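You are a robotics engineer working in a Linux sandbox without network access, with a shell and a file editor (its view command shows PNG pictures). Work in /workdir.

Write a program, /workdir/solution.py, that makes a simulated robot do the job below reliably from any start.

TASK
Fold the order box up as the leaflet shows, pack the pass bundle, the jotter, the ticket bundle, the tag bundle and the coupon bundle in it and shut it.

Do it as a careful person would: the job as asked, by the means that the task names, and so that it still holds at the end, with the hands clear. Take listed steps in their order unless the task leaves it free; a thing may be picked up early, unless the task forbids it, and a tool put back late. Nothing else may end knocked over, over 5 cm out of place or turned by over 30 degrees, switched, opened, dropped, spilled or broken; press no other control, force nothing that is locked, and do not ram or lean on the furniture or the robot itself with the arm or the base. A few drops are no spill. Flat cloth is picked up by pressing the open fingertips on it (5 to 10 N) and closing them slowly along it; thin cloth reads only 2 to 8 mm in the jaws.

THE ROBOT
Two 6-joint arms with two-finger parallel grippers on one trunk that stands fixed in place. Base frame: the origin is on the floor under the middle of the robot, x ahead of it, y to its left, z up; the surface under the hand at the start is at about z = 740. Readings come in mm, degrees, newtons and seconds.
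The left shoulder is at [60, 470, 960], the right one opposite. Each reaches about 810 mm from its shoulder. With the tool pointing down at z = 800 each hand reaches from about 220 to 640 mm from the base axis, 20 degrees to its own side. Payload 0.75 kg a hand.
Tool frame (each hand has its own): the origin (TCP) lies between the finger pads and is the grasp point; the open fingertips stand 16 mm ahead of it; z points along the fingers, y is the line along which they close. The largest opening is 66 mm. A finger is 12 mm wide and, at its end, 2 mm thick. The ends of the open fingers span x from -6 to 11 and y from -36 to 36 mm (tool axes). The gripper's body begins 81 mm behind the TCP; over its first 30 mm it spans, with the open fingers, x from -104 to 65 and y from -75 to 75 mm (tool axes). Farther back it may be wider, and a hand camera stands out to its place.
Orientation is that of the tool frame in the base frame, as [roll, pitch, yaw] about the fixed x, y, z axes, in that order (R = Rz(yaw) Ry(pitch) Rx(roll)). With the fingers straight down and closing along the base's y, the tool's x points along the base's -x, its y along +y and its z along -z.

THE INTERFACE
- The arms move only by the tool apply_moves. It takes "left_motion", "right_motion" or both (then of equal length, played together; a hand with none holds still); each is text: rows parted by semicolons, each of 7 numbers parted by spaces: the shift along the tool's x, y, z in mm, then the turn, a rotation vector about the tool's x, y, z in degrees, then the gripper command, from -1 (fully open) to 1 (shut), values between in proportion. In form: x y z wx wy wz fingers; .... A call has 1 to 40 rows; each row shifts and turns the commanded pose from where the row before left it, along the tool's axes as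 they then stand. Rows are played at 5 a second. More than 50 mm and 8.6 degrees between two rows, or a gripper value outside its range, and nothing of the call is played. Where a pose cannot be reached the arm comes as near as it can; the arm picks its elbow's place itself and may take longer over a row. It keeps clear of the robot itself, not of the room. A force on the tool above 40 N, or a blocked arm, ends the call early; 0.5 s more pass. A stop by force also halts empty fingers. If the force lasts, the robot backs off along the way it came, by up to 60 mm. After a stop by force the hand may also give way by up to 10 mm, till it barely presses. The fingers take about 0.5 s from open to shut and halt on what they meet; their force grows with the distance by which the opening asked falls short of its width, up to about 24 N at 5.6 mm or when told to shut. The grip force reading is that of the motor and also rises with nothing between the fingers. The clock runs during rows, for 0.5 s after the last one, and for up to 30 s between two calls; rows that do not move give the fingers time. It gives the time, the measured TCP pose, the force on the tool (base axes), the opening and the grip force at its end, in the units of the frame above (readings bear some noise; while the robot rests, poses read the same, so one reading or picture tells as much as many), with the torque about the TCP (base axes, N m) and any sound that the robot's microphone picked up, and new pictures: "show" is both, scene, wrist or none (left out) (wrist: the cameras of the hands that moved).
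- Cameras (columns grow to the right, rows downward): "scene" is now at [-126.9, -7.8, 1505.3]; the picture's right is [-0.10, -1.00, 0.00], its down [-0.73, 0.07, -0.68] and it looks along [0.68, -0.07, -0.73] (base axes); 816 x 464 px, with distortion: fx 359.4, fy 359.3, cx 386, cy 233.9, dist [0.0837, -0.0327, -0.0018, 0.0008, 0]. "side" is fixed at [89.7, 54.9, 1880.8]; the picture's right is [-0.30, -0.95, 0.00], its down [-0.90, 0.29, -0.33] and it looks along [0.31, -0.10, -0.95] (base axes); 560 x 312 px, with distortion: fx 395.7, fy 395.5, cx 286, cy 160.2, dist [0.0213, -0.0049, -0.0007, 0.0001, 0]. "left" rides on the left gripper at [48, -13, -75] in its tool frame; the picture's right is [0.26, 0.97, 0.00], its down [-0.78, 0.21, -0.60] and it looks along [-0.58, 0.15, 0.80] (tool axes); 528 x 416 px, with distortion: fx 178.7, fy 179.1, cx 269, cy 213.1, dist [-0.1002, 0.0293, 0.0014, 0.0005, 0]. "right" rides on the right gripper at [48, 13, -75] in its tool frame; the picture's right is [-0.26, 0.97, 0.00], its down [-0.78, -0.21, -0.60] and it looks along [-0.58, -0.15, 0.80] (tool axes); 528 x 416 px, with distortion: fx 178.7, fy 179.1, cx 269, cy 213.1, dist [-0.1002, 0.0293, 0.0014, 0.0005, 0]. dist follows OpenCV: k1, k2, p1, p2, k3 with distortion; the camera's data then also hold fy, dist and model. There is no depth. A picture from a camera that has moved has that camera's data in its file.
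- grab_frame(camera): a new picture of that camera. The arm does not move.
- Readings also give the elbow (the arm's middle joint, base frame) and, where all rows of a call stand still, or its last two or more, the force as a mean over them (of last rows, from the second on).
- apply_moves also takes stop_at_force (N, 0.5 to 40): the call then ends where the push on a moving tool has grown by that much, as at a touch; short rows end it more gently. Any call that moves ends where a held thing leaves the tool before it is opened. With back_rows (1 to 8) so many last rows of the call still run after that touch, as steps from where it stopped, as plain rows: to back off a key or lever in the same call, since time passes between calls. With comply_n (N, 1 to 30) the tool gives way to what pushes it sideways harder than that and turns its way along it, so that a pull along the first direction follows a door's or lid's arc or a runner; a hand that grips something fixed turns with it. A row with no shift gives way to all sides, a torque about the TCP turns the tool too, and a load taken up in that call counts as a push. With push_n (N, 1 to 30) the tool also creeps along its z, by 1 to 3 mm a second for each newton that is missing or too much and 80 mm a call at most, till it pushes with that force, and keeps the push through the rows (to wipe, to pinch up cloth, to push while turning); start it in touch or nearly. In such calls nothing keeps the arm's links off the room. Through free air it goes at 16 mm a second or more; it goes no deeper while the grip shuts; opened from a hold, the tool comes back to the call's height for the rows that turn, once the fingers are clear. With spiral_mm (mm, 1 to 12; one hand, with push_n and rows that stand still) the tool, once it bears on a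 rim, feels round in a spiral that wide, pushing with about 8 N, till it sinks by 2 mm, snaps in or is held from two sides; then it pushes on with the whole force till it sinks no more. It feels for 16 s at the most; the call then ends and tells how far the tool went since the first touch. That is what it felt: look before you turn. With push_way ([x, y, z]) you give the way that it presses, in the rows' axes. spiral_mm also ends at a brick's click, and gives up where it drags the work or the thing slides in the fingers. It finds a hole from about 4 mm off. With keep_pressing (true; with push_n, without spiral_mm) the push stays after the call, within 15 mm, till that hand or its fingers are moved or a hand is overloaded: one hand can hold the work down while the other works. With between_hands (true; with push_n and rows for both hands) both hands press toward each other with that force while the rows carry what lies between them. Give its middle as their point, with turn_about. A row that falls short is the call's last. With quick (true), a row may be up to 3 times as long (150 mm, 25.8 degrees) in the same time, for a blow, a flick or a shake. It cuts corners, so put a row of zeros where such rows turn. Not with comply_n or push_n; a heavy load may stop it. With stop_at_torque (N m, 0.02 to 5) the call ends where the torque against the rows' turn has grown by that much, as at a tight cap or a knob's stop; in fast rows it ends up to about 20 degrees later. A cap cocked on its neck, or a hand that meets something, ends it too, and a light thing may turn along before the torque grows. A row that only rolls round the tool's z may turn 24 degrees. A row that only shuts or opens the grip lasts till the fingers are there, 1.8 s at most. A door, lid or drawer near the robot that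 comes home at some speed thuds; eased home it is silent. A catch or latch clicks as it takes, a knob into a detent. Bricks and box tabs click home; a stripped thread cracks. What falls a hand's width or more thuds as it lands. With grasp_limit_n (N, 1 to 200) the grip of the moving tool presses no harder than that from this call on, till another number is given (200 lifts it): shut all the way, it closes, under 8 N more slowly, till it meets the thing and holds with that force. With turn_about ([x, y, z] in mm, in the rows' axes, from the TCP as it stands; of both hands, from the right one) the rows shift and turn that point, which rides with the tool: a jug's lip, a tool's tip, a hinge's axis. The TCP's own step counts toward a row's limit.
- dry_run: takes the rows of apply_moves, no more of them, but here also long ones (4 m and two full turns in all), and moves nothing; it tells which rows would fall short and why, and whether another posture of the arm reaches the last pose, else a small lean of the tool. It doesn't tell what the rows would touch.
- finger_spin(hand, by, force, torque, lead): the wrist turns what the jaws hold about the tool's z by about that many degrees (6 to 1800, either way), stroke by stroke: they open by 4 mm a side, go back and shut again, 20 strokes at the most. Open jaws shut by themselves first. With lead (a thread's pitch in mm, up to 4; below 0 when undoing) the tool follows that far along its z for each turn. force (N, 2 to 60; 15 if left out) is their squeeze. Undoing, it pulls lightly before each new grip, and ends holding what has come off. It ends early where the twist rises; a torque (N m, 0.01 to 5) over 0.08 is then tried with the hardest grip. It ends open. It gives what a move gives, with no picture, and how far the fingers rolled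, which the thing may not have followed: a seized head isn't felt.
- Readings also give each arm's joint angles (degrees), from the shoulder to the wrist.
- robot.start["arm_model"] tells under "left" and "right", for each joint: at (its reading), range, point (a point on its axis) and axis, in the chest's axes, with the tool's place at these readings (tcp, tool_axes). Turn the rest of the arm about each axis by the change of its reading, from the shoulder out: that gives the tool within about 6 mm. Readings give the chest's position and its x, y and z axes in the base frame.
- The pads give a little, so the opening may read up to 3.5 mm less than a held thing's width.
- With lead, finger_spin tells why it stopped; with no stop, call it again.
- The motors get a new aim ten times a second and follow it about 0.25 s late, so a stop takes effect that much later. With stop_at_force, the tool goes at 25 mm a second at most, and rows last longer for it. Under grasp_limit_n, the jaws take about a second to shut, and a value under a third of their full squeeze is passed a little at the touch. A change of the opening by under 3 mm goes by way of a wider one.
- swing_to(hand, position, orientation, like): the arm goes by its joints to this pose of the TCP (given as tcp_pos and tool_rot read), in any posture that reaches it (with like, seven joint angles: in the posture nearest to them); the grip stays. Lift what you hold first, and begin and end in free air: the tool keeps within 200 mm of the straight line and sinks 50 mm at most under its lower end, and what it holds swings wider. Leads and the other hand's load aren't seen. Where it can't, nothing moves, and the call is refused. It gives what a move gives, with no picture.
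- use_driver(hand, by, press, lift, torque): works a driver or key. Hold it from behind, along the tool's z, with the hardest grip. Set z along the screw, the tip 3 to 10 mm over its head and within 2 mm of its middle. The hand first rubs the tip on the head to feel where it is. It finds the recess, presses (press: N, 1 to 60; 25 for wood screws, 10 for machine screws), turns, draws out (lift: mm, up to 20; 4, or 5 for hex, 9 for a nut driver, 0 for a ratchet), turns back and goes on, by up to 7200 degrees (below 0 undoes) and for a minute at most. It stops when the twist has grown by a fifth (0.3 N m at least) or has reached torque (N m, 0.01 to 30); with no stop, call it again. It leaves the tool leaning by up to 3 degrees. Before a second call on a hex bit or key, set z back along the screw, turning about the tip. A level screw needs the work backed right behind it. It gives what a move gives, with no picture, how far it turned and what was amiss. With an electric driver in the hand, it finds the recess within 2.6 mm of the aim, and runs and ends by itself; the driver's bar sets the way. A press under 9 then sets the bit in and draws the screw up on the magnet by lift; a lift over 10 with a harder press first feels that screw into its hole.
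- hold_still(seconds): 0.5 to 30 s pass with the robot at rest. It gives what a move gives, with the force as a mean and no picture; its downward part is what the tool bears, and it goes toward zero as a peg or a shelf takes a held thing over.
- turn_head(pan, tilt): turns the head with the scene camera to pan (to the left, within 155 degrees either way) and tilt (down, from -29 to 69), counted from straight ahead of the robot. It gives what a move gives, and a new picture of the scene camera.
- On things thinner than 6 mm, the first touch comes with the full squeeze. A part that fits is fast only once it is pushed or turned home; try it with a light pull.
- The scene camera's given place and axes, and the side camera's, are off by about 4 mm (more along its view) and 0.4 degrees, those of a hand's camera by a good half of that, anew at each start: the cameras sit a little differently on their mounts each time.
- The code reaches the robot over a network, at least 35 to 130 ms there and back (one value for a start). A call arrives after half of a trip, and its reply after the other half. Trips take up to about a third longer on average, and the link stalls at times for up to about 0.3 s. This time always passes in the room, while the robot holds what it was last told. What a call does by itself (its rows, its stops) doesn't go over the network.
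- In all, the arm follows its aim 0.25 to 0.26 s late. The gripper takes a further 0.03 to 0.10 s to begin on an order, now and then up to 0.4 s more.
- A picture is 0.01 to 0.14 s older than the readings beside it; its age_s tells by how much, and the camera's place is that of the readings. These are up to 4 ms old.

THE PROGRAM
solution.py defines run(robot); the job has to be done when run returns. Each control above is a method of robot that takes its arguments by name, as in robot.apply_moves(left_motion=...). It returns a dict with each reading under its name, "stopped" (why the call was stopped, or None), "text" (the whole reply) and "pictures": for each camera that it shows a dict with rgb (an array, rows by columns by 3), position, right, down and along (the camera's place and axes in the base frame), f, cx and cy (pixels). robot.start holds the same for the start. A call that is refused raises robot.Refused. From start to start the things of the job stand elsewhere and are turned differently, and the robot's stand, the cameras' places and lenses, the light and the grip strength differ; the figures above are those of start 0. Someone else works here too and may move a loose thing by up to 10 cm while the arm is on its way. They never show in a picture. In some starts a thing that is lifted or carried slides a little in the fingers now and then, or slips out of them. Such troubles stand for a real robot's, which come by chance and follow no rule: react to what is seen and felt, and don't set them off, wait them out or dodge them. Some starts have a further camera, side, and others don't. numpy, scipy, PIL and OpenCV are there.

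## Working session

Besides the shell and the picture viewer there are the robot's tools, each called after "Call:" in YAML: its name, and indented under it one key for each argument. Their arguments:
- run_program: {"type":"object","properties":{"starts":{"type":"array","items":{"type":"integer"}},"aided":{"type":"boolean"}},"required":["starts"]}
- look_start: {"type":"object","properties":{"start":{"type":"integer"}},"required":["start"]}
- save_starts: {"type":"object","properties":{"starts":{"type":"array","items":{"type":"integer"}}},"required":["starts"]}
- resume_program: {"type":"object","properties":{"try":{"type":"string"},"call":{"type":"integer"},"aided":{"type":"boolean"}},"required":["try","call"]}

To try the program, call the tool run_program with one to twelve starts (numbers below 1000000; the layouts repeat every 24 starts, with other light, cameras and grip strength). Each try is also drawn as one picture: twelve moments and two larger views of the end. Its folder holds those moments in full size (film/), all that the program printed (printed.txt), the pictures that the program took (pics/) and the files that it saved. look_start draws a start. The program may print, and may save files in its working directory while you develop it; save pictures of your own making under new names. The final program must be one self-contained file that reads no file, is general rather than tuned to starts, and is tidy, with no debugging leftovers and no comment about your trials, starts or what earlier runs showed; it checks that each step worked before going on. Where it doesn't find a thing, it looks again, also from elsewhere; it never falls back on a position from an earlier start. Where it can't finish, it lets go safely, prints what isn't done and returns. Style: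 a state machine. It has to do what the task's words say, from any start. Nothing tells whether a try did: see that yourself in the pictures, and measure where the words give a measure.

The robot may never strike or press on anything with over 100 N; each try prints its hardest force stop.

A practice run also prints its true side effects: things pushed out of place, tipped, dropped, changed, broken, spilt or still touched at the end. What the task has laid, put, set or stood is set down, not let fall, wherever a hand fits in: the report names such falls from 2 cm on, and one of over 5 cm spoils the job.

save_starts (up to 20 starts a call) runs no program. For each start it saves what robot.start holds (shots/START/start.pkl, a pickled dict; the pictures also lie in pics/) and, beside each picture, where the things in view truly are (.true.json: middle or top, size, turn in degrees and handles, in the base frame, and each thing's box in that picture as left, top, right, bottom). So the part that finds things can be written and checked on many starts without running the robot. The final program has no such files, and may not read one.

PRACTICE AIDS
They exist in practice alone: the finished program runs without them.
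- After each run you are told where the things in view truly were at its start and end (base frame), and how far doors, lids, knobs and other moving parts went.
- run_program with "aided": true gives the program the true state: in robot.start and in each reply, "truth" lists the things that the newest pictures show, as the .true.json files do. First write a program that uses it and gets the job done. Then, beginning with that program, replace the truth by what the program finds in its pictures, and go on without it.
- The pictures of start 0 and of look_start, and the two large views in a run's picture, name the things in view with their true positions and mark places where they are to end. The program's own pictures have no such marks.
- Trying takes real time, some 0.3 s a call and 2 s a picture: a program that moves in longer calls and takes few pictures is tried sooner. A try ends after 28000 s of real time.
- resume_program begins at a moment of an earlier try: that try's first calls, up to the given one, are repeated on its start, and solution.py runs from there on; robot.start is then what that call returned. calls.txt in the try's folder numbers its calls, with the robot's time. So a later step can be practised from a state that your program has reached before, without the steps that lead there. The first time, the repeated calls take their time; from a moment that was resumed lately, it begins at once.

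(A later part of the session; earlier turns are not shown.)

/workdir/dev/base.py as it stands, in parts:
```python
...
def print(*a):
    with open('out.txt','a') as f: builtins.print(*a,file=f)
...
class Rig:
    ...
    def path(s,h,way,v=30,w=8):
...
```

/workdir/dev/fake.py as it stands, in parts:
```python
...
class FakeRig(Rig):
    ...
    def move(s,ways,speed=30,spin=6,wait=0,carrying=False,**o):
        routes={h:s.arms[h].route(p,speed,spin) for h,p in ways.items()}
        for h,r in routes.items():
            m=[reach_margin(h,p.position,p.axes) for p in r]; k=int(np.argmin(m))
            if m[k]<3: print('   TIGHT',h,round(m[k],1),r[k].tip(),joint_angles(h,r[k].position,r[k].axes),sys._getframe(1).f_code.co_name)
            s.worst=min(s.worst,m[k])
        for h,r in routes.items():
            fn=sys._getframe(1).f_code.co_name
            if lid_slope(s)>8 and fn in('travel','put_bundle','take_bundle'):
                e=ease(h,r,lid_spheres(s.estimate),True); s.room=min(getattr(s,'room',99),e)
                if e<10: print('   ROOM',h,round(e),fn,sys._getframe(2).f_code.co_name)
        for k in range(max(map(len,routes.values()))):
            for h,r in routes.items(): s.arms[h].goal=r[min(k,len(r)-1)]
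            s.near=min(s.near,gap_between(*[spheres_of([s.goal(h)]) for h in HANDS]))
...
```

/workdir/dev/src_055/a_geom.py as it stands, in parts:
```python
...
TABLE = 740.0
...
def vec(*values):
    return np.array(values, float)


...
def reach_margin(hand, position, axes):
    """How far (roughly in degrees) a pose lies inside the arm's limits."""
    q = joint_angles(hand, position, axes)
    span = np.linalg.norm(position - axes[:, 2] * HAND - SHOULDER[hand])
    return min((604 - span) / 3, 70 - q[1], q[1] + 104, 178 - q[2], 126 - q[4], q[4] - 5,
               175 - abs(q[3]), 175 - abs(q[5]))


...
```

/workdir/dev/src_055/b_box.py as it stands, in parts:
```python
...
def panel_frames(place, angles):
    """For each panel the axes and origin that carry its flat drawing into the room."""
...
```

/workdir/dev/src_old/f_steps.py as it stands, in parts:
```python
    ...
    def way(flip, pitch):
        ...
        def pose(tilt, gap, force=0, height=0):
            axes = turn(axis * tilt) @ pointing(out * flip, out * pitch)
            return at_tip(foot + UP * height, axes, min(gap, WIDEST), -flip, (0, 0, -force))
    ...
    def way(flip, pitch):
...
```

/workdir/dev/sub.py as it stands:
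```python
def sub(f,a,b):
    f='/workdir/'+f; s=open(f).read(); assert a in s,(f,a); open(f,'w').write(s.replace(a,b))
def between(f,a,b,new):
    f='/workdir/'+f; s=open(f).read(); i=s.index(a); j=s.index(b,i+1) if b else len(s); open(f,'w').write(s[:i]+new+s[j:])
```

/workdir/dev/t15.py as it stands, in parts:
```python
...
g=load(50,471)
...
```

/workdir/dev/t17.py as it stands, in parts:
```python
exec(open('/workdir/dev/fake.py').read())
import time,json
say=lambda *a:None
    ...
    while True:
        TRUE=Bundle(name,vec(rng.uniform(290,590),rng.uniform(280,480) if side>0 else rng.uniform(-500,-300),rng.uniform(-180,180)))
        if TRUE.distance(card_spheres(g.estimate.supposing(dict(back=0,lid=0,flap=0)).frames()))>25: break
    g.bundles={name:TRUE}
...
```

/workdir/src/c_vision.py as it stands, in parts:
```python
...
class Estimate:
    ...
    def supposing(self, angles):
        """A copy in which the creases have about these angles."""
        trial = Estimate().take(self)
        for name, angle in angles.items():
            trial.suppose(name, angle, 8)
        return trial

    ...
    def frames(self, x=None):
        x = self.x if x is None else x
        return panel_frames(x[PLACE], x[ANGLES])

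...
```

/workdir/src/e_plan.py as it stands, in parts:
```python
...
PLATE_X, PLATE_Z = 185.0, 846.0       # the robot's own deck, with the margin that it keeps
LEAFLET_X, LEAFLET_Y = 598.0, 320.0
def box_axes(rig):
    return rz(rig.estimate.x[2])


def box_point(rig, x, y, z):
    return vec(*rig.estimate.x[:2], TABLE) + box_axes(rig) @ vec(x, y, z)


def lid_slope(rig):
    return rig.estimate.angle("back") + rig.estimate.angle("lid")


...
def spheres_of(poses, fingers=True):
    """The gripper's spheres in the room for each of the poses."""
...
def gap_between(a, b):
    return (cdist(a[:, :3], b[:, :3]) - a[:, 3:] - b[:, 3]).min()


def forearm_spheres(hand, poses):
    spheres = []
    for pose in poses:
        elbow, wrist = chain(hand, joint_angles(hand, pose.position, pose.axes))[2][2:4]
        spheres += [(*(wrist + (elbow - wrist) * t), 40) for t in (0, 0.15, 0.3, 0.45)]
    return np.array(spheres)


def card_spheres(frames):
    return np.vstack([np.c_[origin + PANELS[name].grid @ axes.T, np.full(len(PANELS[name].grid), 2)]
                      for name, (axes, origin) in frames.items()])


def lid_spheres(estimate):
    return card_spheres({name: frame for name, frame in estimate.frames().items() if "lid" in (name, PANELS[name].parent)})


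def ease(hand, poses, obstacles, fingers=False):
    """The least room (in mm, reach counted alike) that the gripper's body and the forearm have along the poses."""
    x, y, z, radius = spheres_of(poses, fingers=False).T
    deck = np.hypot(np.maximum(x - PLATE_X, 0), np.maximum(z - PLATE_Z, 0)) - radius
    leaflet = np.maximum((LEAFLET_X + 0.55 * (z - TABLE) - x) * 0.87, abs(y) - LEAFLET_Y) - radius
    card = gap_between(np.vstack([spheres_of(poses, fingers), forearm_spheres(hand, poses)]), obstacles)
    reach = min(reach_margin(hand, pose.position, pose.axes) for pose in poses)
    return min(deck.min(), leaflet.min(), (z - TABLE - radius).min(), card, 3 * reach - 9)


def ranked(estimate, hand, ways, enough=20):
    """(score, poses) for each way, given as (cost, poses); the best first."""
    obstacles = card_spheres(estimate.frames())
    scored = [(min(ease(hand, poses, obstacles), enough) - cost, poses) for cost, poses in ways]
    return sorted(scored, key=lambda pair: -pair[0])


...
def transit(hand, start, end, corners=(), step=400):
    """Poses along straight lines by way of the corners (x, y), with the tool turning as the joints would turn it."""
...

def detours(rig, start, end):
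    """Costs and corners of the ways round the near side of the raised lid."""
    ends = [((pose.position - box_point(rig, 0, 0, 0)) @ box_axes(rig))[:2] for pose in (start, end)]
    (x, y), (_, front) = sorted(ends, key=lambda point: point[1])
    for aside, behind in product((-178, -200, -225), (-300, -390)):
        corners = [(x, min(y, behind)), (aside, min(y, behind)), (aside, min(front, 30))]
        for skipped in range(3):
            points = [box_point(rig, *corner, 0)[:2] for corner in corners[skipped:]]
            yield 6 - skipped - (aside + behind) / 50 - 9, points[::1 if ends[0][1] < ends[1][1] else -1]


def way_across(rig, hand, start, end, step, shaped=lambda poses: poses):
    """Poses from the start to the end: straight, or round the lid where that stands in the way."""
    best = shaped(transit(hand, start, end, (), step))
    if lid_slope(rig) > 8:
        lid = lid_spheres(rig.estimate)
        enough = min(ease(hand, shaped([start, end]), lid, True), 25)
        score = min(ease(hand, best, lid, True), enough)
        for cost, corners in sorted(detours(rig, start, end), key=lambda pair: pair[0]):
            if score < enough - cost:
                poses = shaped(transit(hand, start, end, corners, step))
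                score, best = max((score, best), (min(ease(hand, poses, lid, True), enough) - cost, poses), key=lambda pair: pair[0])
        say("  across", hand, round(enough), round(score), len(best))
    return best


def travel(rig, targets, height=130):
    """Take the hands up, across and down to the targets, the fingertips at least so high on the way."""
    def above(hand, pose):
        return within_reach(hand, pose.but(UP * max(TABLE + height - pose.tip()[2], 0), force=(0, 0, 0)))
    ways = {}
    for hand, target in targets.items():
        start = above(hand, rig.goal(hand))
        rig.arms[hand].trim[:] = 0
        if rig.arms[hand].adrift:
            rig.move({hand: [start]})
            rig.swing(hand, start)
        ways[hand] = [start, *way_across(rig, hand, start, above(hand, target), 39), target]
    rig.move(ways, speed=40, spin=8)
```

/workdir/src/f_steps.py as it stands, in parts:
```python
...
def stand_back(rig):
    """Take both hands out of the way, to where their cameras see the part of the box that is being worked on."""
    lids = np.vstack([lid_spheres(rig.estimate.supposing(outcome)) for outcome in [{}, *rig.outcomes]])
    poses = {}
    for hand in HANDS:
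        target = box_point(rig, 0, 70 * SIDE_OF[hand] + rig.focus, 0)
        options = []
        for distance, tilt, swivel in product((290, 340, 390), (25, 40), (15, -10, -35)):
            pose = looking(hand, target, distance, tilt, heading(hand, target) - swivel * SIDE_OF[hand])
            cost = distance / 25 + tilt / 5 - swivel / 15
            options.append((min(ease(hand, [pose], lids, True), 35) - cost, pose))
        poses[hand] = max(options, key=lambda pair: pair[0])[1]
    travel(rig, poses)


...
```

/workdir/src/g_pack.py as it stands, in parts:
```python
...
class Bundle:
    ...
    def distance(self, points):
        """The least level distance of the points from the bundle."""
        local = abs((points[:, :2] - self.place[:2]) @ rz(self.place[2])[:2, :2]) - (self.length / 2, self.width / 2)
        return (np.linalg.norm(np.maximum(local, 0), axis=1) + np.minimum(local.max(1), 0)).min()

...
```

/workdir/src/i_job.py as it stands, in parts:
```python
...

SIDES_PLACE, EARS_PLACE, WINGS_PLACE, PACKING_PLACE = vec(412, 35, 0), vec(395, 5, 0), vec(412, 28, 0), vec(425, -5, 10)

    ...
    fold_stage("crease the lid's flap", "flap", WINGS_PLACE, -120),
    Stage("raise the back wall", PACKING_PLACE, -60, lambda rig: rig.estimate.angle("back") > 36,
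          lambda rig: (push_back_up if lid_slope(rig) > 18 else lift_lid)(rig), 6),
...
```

```bash
cd /workdir; python3 - <<'EOF'
import sys; sys.path.insert(0,'dev')
from sub import *
between('src/e_plan.py','def ease(','def ranked','''def freedom(hand, poses):
    """The least room (in mm, reach counted alike) that the gripper's body has from the fixed things along the poses."""
    x, y, z, radius = spheres_of(poses, fingers=False).T
    deck = np.hypot(np.maximum(x - PLATE_X, 0), np.maximum(z - PLATE_Z, 0)) - radius
    leaflet = np.maximum((LEAFLET_X + 0.55 * (z - TABLE) - x) * 0.87, abs(y) - LEAFLET_Y) - radius
    reach = min(reach_margin(hand, pose.position, pose.axes) for pose in poses)
    return min(deck.min(), leaflet.min(), (z - TABLE - radius).min(), 3 * reach - 9)


def card_room(hand, poses, card, fingers=True):
    return gap_between(np.vstack([spheres_of(poses, fingers), forearm_spheres(hand, poses)]), card)


''')
sub('src/e_plan.py','''    obstacles = card_spheres(estimate.frames())
    scored = [(min(ease(hand, poses, obstacles), enough) - cost, poses) for cost, poses in ways]''','''    card = card_spheres(estimate.frames())
    scored = [(min(freedom(hand, poses), card_room(hand, poses, card, False), enough) - cost, poses) for cost, poses in ways]''')
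between('src/e_plan.py','def detours','def travel','''def detours(rig, start, end):
    """Costs and corners of the ways round the near side of the raised lid, the cheapest first."""
    ends = [((pose.position - box_point(rig, 0, 0, 0)) @ box_axes(rig))[:2] for pose in (start, end)]
    (x, y), (_, front) = sorted(ends, key=lambda point: point[1])
    ways = []
    for wide, deep, skipped in product((0, 20, 40, 60), (0, 80), range(3)):
        aside, behind = -178 - wide, min(y, -300 - deep)
        corners = [box_point(rig, *corner, 0)[:2] for corner in ((x, behind), (aside, behind), (aside, min(front, 30)))]
        ways.append((3 - skipped + wide / 20 + deep / 80, corners[skipped:][::1 if ends[0][1] < ends[1][1] else -1]))
    return sorted(ways, key=lambda way: way[0])


def way_across(rig, hand, start, end, step, shaped=list):
    """Poses from the start to the end: straight, or round the lid where that stands in the way."""
    best = shaped(transit(hand, start, end, (), step))
    if lid_slope(rig) > 8:
        lid = lid_spheres(rig.estimate)
        enough = min(card_room(hand, shaped([start, end]), lid), 30)
        score = min(card_room(hand, best, lid), enough)
        for cost, corners in detours(rig, start, end):
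            if score < enough - cost:
                poses = shaped(transit(hand, start, end, corners, step))
                room = min(card_room(hand, poses, lid), enough) + 3 * min(freedom(hand, poses) - 2, 0)
                score, best = max((score, best), (room - cost, poses), key=lambda pair: pair[0])
        say("  across", hand, round(enough), round(score), len(best))
    return best


''')
sub('src/f_steps.py','min(ease(hand, [pose], lids, True), 35)','min(freedom(hand, [pose]) + 25, card_room(hand, [pose], lids), 35)')
sub('dev/fake.py',"e=ease(h,r,lid_spheres(s.estimate),True); s.room=min(getattr(s,'room',99),e)","e=card_room(h,r,lid_spheres(s.estimate)); s.room=min(getattr(s,'room',99),e); f=freedom(h,r)")
sub('dev/fake.py',"if e<10: print('   ROOM',h,round(e),fn,sys._getframe(2).f_code.co_name)","if e<15 or f<0: print('   ROOM',h,round(e),round(f),fn,sys._getframe(1).f_lineno,end=' ')")
EOF
python3 dev/t17.py 1 40 2>&1 | cut -c1-170 | grep -v "^pass\|^jott"
```

```text
tick [ 373. -468.  169.] slope 64 right score 11 lean 0    ROOM right 41 -12 put_bundle 1534 worst 5 room 41 cpu 0.9
tag  [ 565. -492.   10.] slope 65 right score 12 lean 0    ROOM right 18 -4 put_bundle 1534 worst 6 room 18 cpu 1.1
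coup [ 314. -329.  130.] slope 65 right score 12 lean 0    ROOM right 3 11 put_bundle 1534    ROOM right 0 22 put_bundle 1544 worst 13 room 0 cpu 1.3
tick [ 521. -458.  119.] slope 72 right score 11 lean 0    ROOM right 21 -1 put_bundle 1534 worst 6 room 21 cpu 1.0
tag  [ 497. -464.  -37.] slope 54 right score 11 lean 0    ROOM right 4 9 put_bundle 1534 worst 5 room 4 cpu 1.0
coup [ 533. -432.   16.] slope 60 right score 12 lean 0    ROOM right 10 0 put_bundle 1534 worst 14 room 10 cpu 1.3
tick [ 375. -437.  -67.] slope 49 right score 11 lean 0    ROOM right 1 12 put_bundle 1534 worst 5 room 1 cpu 1.0
tag  [ 440. -485.   -4.] slope 69 right score 10 lean 0 worst 5 room 30 cpu 0.8
coup [ 579. -420.  -74.] slope 57 right score 12 lean 0    ROOM right 15 18 put_bundle 1544 worst 13 room 15 cpu 1.3
tick [ 562. -497.  -71.] slope 58 right score 9 lean 10 worst 11 room 20 cpu 1.0
tag  [ 298. -411.  -46.] slope 69 right score 11 lean 0 worst 5 room 33 cpu 0.7
coup [ 525. -450. -153.] slope 58 right score 11 lean 0    ROOM right 12 5 put_bundle 1534 worst 13 room 12 cpu 1.4
tick [ 572. -495. -137.] slope 58 right score 12 lean 0    ROOM right 4 9 put_bundle 1534 worst 7 room 4 cpu 1.1
tag  [ 376. -480.   87.] slope 52 right score 12 lean 0    ROOM right 1 12 put_bundle 1534 worst 6 room 1 cpu 1.0
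coup [ 337. -423. -173.] slope 64 right score 12 lean 0    ROOM right 10 8 put_bundle 1534    ROOM right 4 22 put_bundle 1544 worst 11 room 4 cpu 1.1
tick [ 325. -477.  -12.] slope 67 right score 11 lean 0 worst 5 room 32 cpu 0.6
tag  [ 498. -467. -171.] slope 63 right score 12 lean 0    ROOM right -7 9 put_bundle 1534 worst 5 room -7 cpu 0.9
coup [ 517. -487. -120.] slope 60 right score 11 lean 0    ROOM right 9 10 put_bundle 1534    ROOM right 9 19 put_bundle 1544 worst 10 room 9 cpu 1.2
tick [ 400. -488.   50.] slope 49 right score 12 lean 0    ROOM right 25 -1 put_bundle 1534 worst 5 room 25 cpu 0.9
tag  [ 532. -447.  -78.] slope 60 right score 11 lean 0    ROOM right 1 8 put_bundle 1534 worst 7 room 1 cpu 1.0
coup [ 524. -444.  149.] slope 71 right score 7 lean 0    ROOM right -12 28 put_bundle 1544    ROOM right 11 36 put_bundle 1549    ROOM right 7 34 put_bundle 1550    ROOM
tick [ 540. -429.  160.] slope 54 right score 11 lean 0    ROOM right 27 -3 put_bundle 1534 worst 5 room 27 cpu 1.0
tag  [ 474. -450. -144.] slope 57 right score 9 lean 10 worst 11 room 32 cpu 0.8
coup [ 372. -443.  161.] slope 62 right score 12 lean 0    ROOM right 6 28 put_bundle 1544 worst 12 room 6 cpu 1.2
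```

```bash
cd /workdir; python3 - <<'EOF'
import sys; sys.path.insert(0,'dev')
from sub import *
sub('src/i_job.py','vec(425, -5, 10)','vec(428, -20, 20)')
sub('src/i_job.py','"raise the back wall", PACKING_PLACE','"raise the back wall", WINGS_PLACE')
between('src/e_plan.py','def detours','def way_across','''def detours(rig, start, end):
    """Costs and corners of the ways round the near side of the raised lid, the cheapest first."""
    ends = [((pose.position - box_point(rig, 0, 0, 0)) @ box_axes(rig))[:2] for pose in (start, end)]
    back, front = sorted(ends, key=lambda point: point[1])
    ways = []
    for wide, deep, ahead, skipped in product((0, 25, 50), (0, 80), (0, 50), range(3)):
        aside, behind, level = -178 - wide, min(back[1], -300 - deep), min(front[1] + ahead, 30)
        corners = [(back[0], behind), (aside, behind), (aside, level)][skipped:] + [(min(front[0], -20), level)] * (ahead > 0)
        corners = [box_point(rig, *corner, 0)[:2] for corner in corners]
        ways.append((len(corners) + wide / 25 + deep / 80, corners[::1 if ends[0][1] < ends[1][1] else -1]))
    return sorted(ways, key=lambda way: way[0])


''')
sub('dev/t17.py','rng.uniform(-500,-300)','rng.uniform(-500,-330)')
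sub('dev/t17.py',"if TRUE.distance(card_spheres(g.estimate.supposing(dict(back=0,lid=0,flap=0)).frames()))>25: break","if TRUE.distance(card_spheres(panel_frames(WINGS_PLACE,np.zeros(14))))>25: break")
EOF
python3 dev/t17.py 1 40 2>&1 | cut -c1-170 | sed 's/put_bundle//g; s/  */ /g'
```

```text
pass [417. 446. -33.] slope 59 left score 9 lean 10 worst 7 room 66 cpu 0.5
jott [527. 341. -17.] slope 56 left score 9 lean 10 worst 5 room 79 cpu 0.4
tick [ 374. -418. 173.] slope 64 right score 11 lean 0 ROOM right 23 -12 1535 worst 11 room 23 cpu 1.2
tag [ 581. -412. -138.] slope 50 right score 12 lean 0 worst 9 room 33 cpu 0.9
coup [ 449. -422. -158.] slope 52 right score 12 lean 0 worst 10 room 21 cpu 1.2
pass [443. 382. 91.] slope 66 left score 9 lean 10 worst 7 room 64 cpu 0.5
jott [ 531. 318. -151.] slope 55 left score 9 lean 10 worst 9 room 78 cpu 0.6
tick [ 292. -390. 79.] slope 54 right score 12 lean 0 worst 8 room 46 cpu 0.8
tag [ 579. -474. -6.] slope 69 right score 11 lean 0 ROOM right 11 3 1535 worst 10 room 11 cpu 1.3
coup [ 566. -359. 139.] slope 60 right score 12 lean 0 worst 10 room 27 cpu 1.2
pass [ 309. 445. -121.] slope 66 left score 8 lean 10 worst 5 room 65 cpu 0.5
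jott [292. 332. -28.] slope 55 left score 8 lean 10 worst 8 room 99 cpu 0.5
tick [ 533. -442. 16.] slope 66 right score 12 lean 0 ROOM right -8 12 1535 worst 11 room -8 cpu 1.3
tag [ 329. -436. -28.] slope 47 right score 11 lean 0 ROOM right -4 12 1535 worst 9 room -4 cpu 1.3
coup [ 400. -424. -48.] slope 69 right score 12 lean 0 ROOM right 14 36 1550 ROOM right 12 34 1551 ROOM right 12 34 1555 worst 
pass [463. 474. 99.] slope 54 left score 9 lean 10 worst 6 room 74 cpu 0.6
jott [440. 295. -4.] slope 68 left score 9 lean 10 worst 6 room 62 cpu 0.6
tick [ 521. -411. -126.] slope 57 right score 12 lean 0 ROOM right 31 -3 1535 worst 14 room 31 cpu 1.4
tag [ 510. -468. -39.] slope 54 right score 11 lean 0 worst 10 room 28 cpu 1.3
coup [ 498. -411. -69.] slope 67 right score 12 lean 0 ROOM right 38 0 1535 ROOM right 15 37 1550 ROOM right 12 34 1551 ROOM
pass [398. 408. -43.] slope 71 left score 9 lean 10 worst 7 room 54 cpu 0.6
jott [376. 430. -21.] slope 72 left score 9 lean 10 worst 7 room 91 cpu 0.5
tick [ 532. -393. -49.] slope 71 right score 11 lean 0 ROOM right 26 -4 1535 worst 9 room 26 cpu 1.4
tag [ 328. -462. 22.] slope 58 right score 12 lean 0 worst 11 room 28 cpu 1.0
coup [ 471. -451. 102.] slope 69 right score 11 lean 0 ROOM right 14 35 1550 ROOM right 12 33 1551 ROOM right 12 33 1555 ROO
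pass [ 449. 402. -168.] slope 67 left score 9 lean 10 worst 6 room 61 cpu 0.6
jott [ 336. 382. -128.] slope 68 left score 8 lean 10 worst 8 room 67 cpu 0.6
tick [ 348. -409. -18.] slope 48 right score 11 lean 0 ROOM right -3 1 1535 worst 10 room -3 cpu 1.3
tag [ 572. -496. -137.] slope 70 right score 12 lean 0 worst 7 room 31 cpu 1.0
coup [ 376. -483. 87.] slope 52 right score 11 lean 0 worst 13 room 29 cpu 1.0
pass [ 337. 357. -173.] slope 64 left score 9 lean 10 worst 5 room 65 cpu 0.5
jott [309. 299. 167.] slope 69 left score 9 lean 10 worst 6 room 64 cpu 0.5
tick [ 552. -429. -150.] slope 55 right score 12 lean 0 worst 10 room 20 cpu 1.4
tag [ 565. -386. 69.] slope 56 right score 12 lean 0 worst 8 room 28 cpu 1.1
coup [ 574. -441. 92.] slope 68 right score 11 lean 0 ROOM right 13 10 1535 ROOM right 14 45 1550 ROOM right 12 42 1551 ROO
pass [440. 365. 27.] slope 62 left score 9 lean 10 worst 6 room 66 cpu 0.5
jott [458. 404. -90.] slope 53 left score 9 lean 10 worst 5 room 85 cpu 0.5
tick [ 306. -464. -130.] slope 50 right score 12 lean 0 worst 10 room 41 cpu 0.8
tag [ 304. -488. -151.] slope 60 right score 12 lean 0 worst 12 room 41 cpu 0.8
coup [ 537. -373. -134.] slope 52 right score 11 lean 0 worst 11 room 23 cpu 1.3
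```

```bash
cd /workdir && ls && ls src dev && wc -l src/* && cat dev/b.py dev/full.py
```

```text
dev
pics
runs
shots
solution.py
src
start0
dev:
b.py
base.py
e1.py
e10.py
e11.py
e12.py
e13.py
e14.py
e15.py
e16.py
e17.py
e18.py
e19.py
e2.py
e20.py
e21.py
e22.py
e23.py
e24.py
e3.py
e4.py
e5.py
e6.py
e7.py
e8.py
e9.py
fake.py
fit1.py
fit2.pkl
fit2.py
fit3.py
fit4.py
fit5.py
fit6.py
fit7.py
full.py
g.sh
harness.py
kin.py
l.py
m.py
mosaic.py
o.sh
off.py
old_e_steps.py
q.sh
s.sh
src_055
src_old
sub.py
t1.py
t10.py
t11.py
t12.py
t13.py
t14.py
t15.py
t16.py
t17.py
t2.py
t3.py
t4.py
t5.py
t6.py
t7.py
t8.py
t9.py
u.py
v.py
w.py

src:
a_geom.py
b_box.py
c_vision.py
c_wbundles.py
d_arm.py
e_plan.py
f_steps.py
g_fold.py
g_pack.py
h_lid.py
i_job.py
  104 src/a_geom.py
  100 src/b_box.py
  284 src/c_vision.py
   81 src/c_wbundles.py
  192 src/d_arm.py
  179 src/e_plan.py
  162 src/f_steps.py
  260 src/g_fold.py
  257 src/g_pack.py
  119 src/h_lid.py
  149 src/i_job.py
 1887 total
#!/usr/bin/env python3
"b.py EXP.py [run markname]"
import sys,glob,os,base64; sys.path.insert(0,'/workdir/dev')
from v import *
res=None
if len(sys.argv)>2:
    d=rundir(sys.argv[2]); ms=[]
    with open(d+'/marks.pkl','rb') as f:
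        while True:
            try: ms.append(pickle.load(f))
            except EOFError: break
    m=[m for m in ms if m['name']==sys.argv[3] or str(m['n'])==sys.argv[3]][-1]; res=base64.b64encode(pickle.dumps(m)).decode(); print('resume',os.path.basename(d),m['n'])
src=''.join(open(f).read() for f in sorted(glob.glob('/workdir/src/[a-y]_*.py')))+'RESUME=%r\n'%(res,)+open('/workdir/dev/harness.py').read()+open('/workdir/dev/'+sys.argv[1]).read()
compile(src,'solution.py','exec')
open('/workdir/solution.py','w').write(src)
def experiment(g,st):
    job=Job(g)
    if st: job.stages=job.stages[len(job.stages)-st['memo']-EXTRA:]; job.calibrated=True
    job.run('decide' if st else 'survey')
EXTRA=0
```

```bash
cd /workdir && cat src/a_geom.py src/b_box.py
```

```text
import re
from collections import Counter, namedtuple
from itertools import product

import cv2
import numpy as np
from scipy.fft import irfft2, next_fast_len, rfft2
from scipy.ndimage import map_coordinates
from scipy.spatial.distance import cdist
from scipy.spatial.transform import Rotation

# ---------------------------------------------------------------- geometry
# Lengths are in mm, angles in degrees, forces in newtons.

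HANDS = ("left", "right")
TABLE = 740.0
RAD = np.pi / 180


def vec(*values):
    return np.array(values, float)


def unit(v):
    return v / (np.linalg.norm(v, axis=-1, keepdims=True) + 1e-12)


def turn(rotvec):
    """Rotation matrix of a rotation vector."""
    return cv2.Rodrigues(np.asarray(rotvec, float) * RAD)[0]


def rotvec(matrix):
    return Rotation.from_matrix(matrix).as_rotvec() / RAD


def rx(angle):
    return turn([angle, 0, 0])


def ry(angle):
    return turn([0, angle, 0])


def rz(angle):
    return turn([0, 0, angle])


def wrap(angle, period=360):
    return (angle + period / 2) % period - period / 2


UP = vec(0, 0, 1)
DOWN = ry(180)

# -------------------------------------------------------------- kinematics

SHOULDER = {"left": vec(60, 470, 960), "right": vec(60, -470, 960)}
UPPER_ARM, FOREARM, HAND, ELBOW_OFFSET = 305.94, 300.0, 199.7, 11.31
FINGER_TIP = 16.0
WIDEST = 66.0


def chain(hand, q):
    """TCP, tool axes, and a point on each joint's axis with its direction."""
    shoulder = SHOULDER[hand]
    waist = rz(q[0])
    elbow = shoulder + waist @ ry(q[1] + ELBOW_OFFSET)[:, 2] * UPPER_ARM
    fore = waist @ ry(q[1] + q[2])
    wrist = elbow + fore[:, 2] * FOREARM
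    rolled = fore @ rz(q[3])
    tool = rolled @ ry(q[4]) @ rz(q[5])
    points = np.array([shoulder, shoulder, elbow, wrist, wrist, wrist])
    axes = np.array([UP, waist[:, 1], waist[:, 1], fore[:, 2], rolled[:, 1], tool[:, 2]])
    return wrist + tool[:, 2] * HAND, tool, points, axes


def joint_angles(hand, position, axes):
    """Inverse kinematics with the elbow up and the wrist not flipped."""
    d = position - axes[:, 2] * HAND - SHOULDER[hand]
    span = min(np.linalg.norm(d), UPPER_ARM + FOREARM - 0.2)
    waist = np.arctan2(d[1], d[0]) / RAD
    lean = np.arctan2(np.hypot(d[0], d[1]), d[2])
    lean -= np.arccos((UPPER_ARM**2 + span**2 - FOREARM**2) / (2 * UPPER_ARM * span))
    bend = np.pi - np.arccos((UPPER_ARM**2 + FOREARM**2 - span**2) / (2 * UPPER_ARM * FOREARM))
    m = (rz(waist) @ ry((lean + bend) / RAD)).T @ axes
    wrist = vec(np.arctan2(m[1, 2], m[0, 2]), np.arccos(np.clip(m[2, 2], -1, 1)),
                np.arctan2(m[2, 1], -m[2, 0])) / RAD
    return np.r_[waist, lean / RAD - ELBOW_OFFSET, bend / RAD + ELBOW_OFFSET, wrist]


def reach_margin(hand, position, axes):
    """How far (roughly in degrees) a pose lies inside the arm's limits."""
    q = joint_angles(hand, position, axes)
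    span = np.linalg.norm(position - axes[:, 2] * HAND - SHOULDER[hand])
    return min((604 - span) / 3, 70 - q[1], q[1] + 104, 178 - q[2], 126 - q[4], q[4] - 5,
               175 - abs(q[3]), 175 - abs(q[5]))


def read_pose(reply, hand):
    axes = Rotation.from_euler("xyz", reply[hand + "_tool_rot"], degrees=True).as_matrix()
    return np.array(reply[hand + "_tcp_pos"], float), axes


# ------------------------------------------------------------ the box model
# Box frame: the origin lies on the table under the middle of the base,
# X points to the far side wall, Y to the front wall, Z up.

CARD = 3.0
SIDE_X, WALL_Y, EAR_Y, WALL_HEIGHT = 96.5, 91.5, 88.0, 51.0
TOP_Y, INNER_Y, INNER_END = 142.5, 149.2, 198.4
LID_Y, WING_X, WING_END, FLAP_Y, FLAP_END = -142.6, 91.8, 135.2, -315.7, -359.0
NEAR, FAR = -1, 1
FRONT, BACK = 1, -1


class Panel:
    """A convex piece of the blank, hinged to its parent."""

    def __init__(self, parent, hinge, outward, outline):
        self.parent = parent
        self.hinge = vec(*hinge, 0)
        self.axis = np.cross(vec(*outward, 0), UP)
        self.corners = np.array(outline, float)
        self.sides = np.roll(self.corners, -1, 0) - self.corners
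        normals = unit(self.sides[:, ::-1] * [1, -1])
        self.normals = normals * np.sign(normals[0] @ (self.corners[0] - self.corners.mean(0)))
        self.limits = (self.normals * self.corners).sum(1)
        spans = [np.linspace(a, b, 2 + int((b - a) / 15)) for a, b in zip(self.corners.min(0), self.corners.max(0))]
        grid = np.stack(np.meshgrid(*spans, [0]), -1).reshape(-1, 3)
        self.grid = grid[self.contains(grid, 4)]

    def contains(self, points, margin=0.0):
        return (points[..., :2] @ self.normals.T < self.limits + margin).all(-1)


def make_panels():
    def both(*half):
        return list(half) + [(-x, y) for x, y in half[::-1]]

    panels = {
        "base": Panel(None, (0, 0), (0, 1), both((SIDE_X, -WALL_Y), (SIDE_X, WALL_Y))),
        "front": Panel("base", (0, WALL_Y), (0, 1), both((97.5, WALL_Y), (97.5, TOP_Y))),
        "top": Panel("front", (0, TOP_Y), (0, 1), both((93.5, TOP_Y), (93.5, INNER_Y))),
        "inner": Panel("top", (0, INNER_Y), (0, 1), both((93.6, INNER_Y), (91.1, INNER_END))),
        "back": Panel("base", (0, -WALL_Y), (0, -1), both((97.5, -WALL_Y), (97.5, LID_Y))),
        "lid": Panel("back", (0, LID_Y), (0, -1), both((WING_X, LID_Y), (WING_X, FLAP_Y))),
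        "flap": Panel("lid", (0, FLAP_Y), (0, -1), both((87.2, FLAP_Y), (76.2, FLAP_END))),
    }
    side = [(SIDE_X, -EAR_Y), (147.6, -EAR_Y), (147.6, EAR_Y), (SIDE_X, EAR_Y)]
    ear = [(99.6, EAR_Y), (145.7, EAR_Y), (145.7, 128.5), (135, 147.6), (99.6, 147.6)]
    wing = [(WING_X, -145), (113.8, -161.2), (127.3, -179.7), (WING_END, -197),
            (WING_END, -293.4), (WING_X, -309.7)]
    for s in (NEAR, FAR):
        panels["side", s] = Panel("base", (s * SIDE_X, 0), (s, 0), [(s * x, y) for x, y in side])
        panels["wing", s] = Panel("lid", (s * WING_X, 0), (s, 0), [(s * x, y) for x, y in wing])
        for e in (FRONT, BACK):
            panels["ear", s, e] = Panel(("side", s), (0, e * EAR_Y), (0, e),
                                        [(s * x, e * y) for x, y in ear])
    return panels


PANELS = make_panels()
NAMES = list(PANELS)


def panel_frames(place, angles):
    """For each panel the axes and origin that carry its flat drawing into the room."""
    frames = {"base": (rz(place[2]), vec(place[0], place[1], TABLE + CARD / 2))}
    for name, angle in zip(NAMES[1:], angles):
        panel = PANELS[name]
        axes, origin = frames[panel.parent]
        folded = axes @ turn(panel.axis * angle)
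        frames[name] = folded, origin + (axes - folded) @ panel.hinge
    return frames


def make_rim():
    """Points along all panels' edges: panel number, place and outward normal."""
    rim = []
    for number, panel in enumerate(PANELS.values()):
        for corner, side, normal in zip(panel.corners, panel.sides, panel.normals):
            length = np.linalg.norm(side)
            for along in np.linspace(3, length - 3, int(length / 6) if length > 12 else 0):
                rim.append([number, *(corner + side * along / length), 0, *normal, 0])
    rim = np.array(rim)
    return rim[:, 0].astype(int), rim[:, 1:4], rim[:, 4:]


RIM_PANEL, RIM_POINT, RIM_NORMAL = make_rim()


def card_depth(frames, eye, rays):
    """Distance along each ray to the nearest panel (inf where it meets none)."""
    depth = np.full(len(rays), np.inf)
    for name, (axes, origin) in frames.items():
        start, way = (eye - origin) @ axes, rays @ axes
        for face in (-CARD / 2, CARD / 2):
            distance = (face - start[2]) / (way[:, 2] + 1e-9)
            hit = (distance > 0) & PANELS[name].contains(start + distance[:, None] * way)
            depth = np.where(hit, np.minimum(depth, distance), depth)
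    return depth
```

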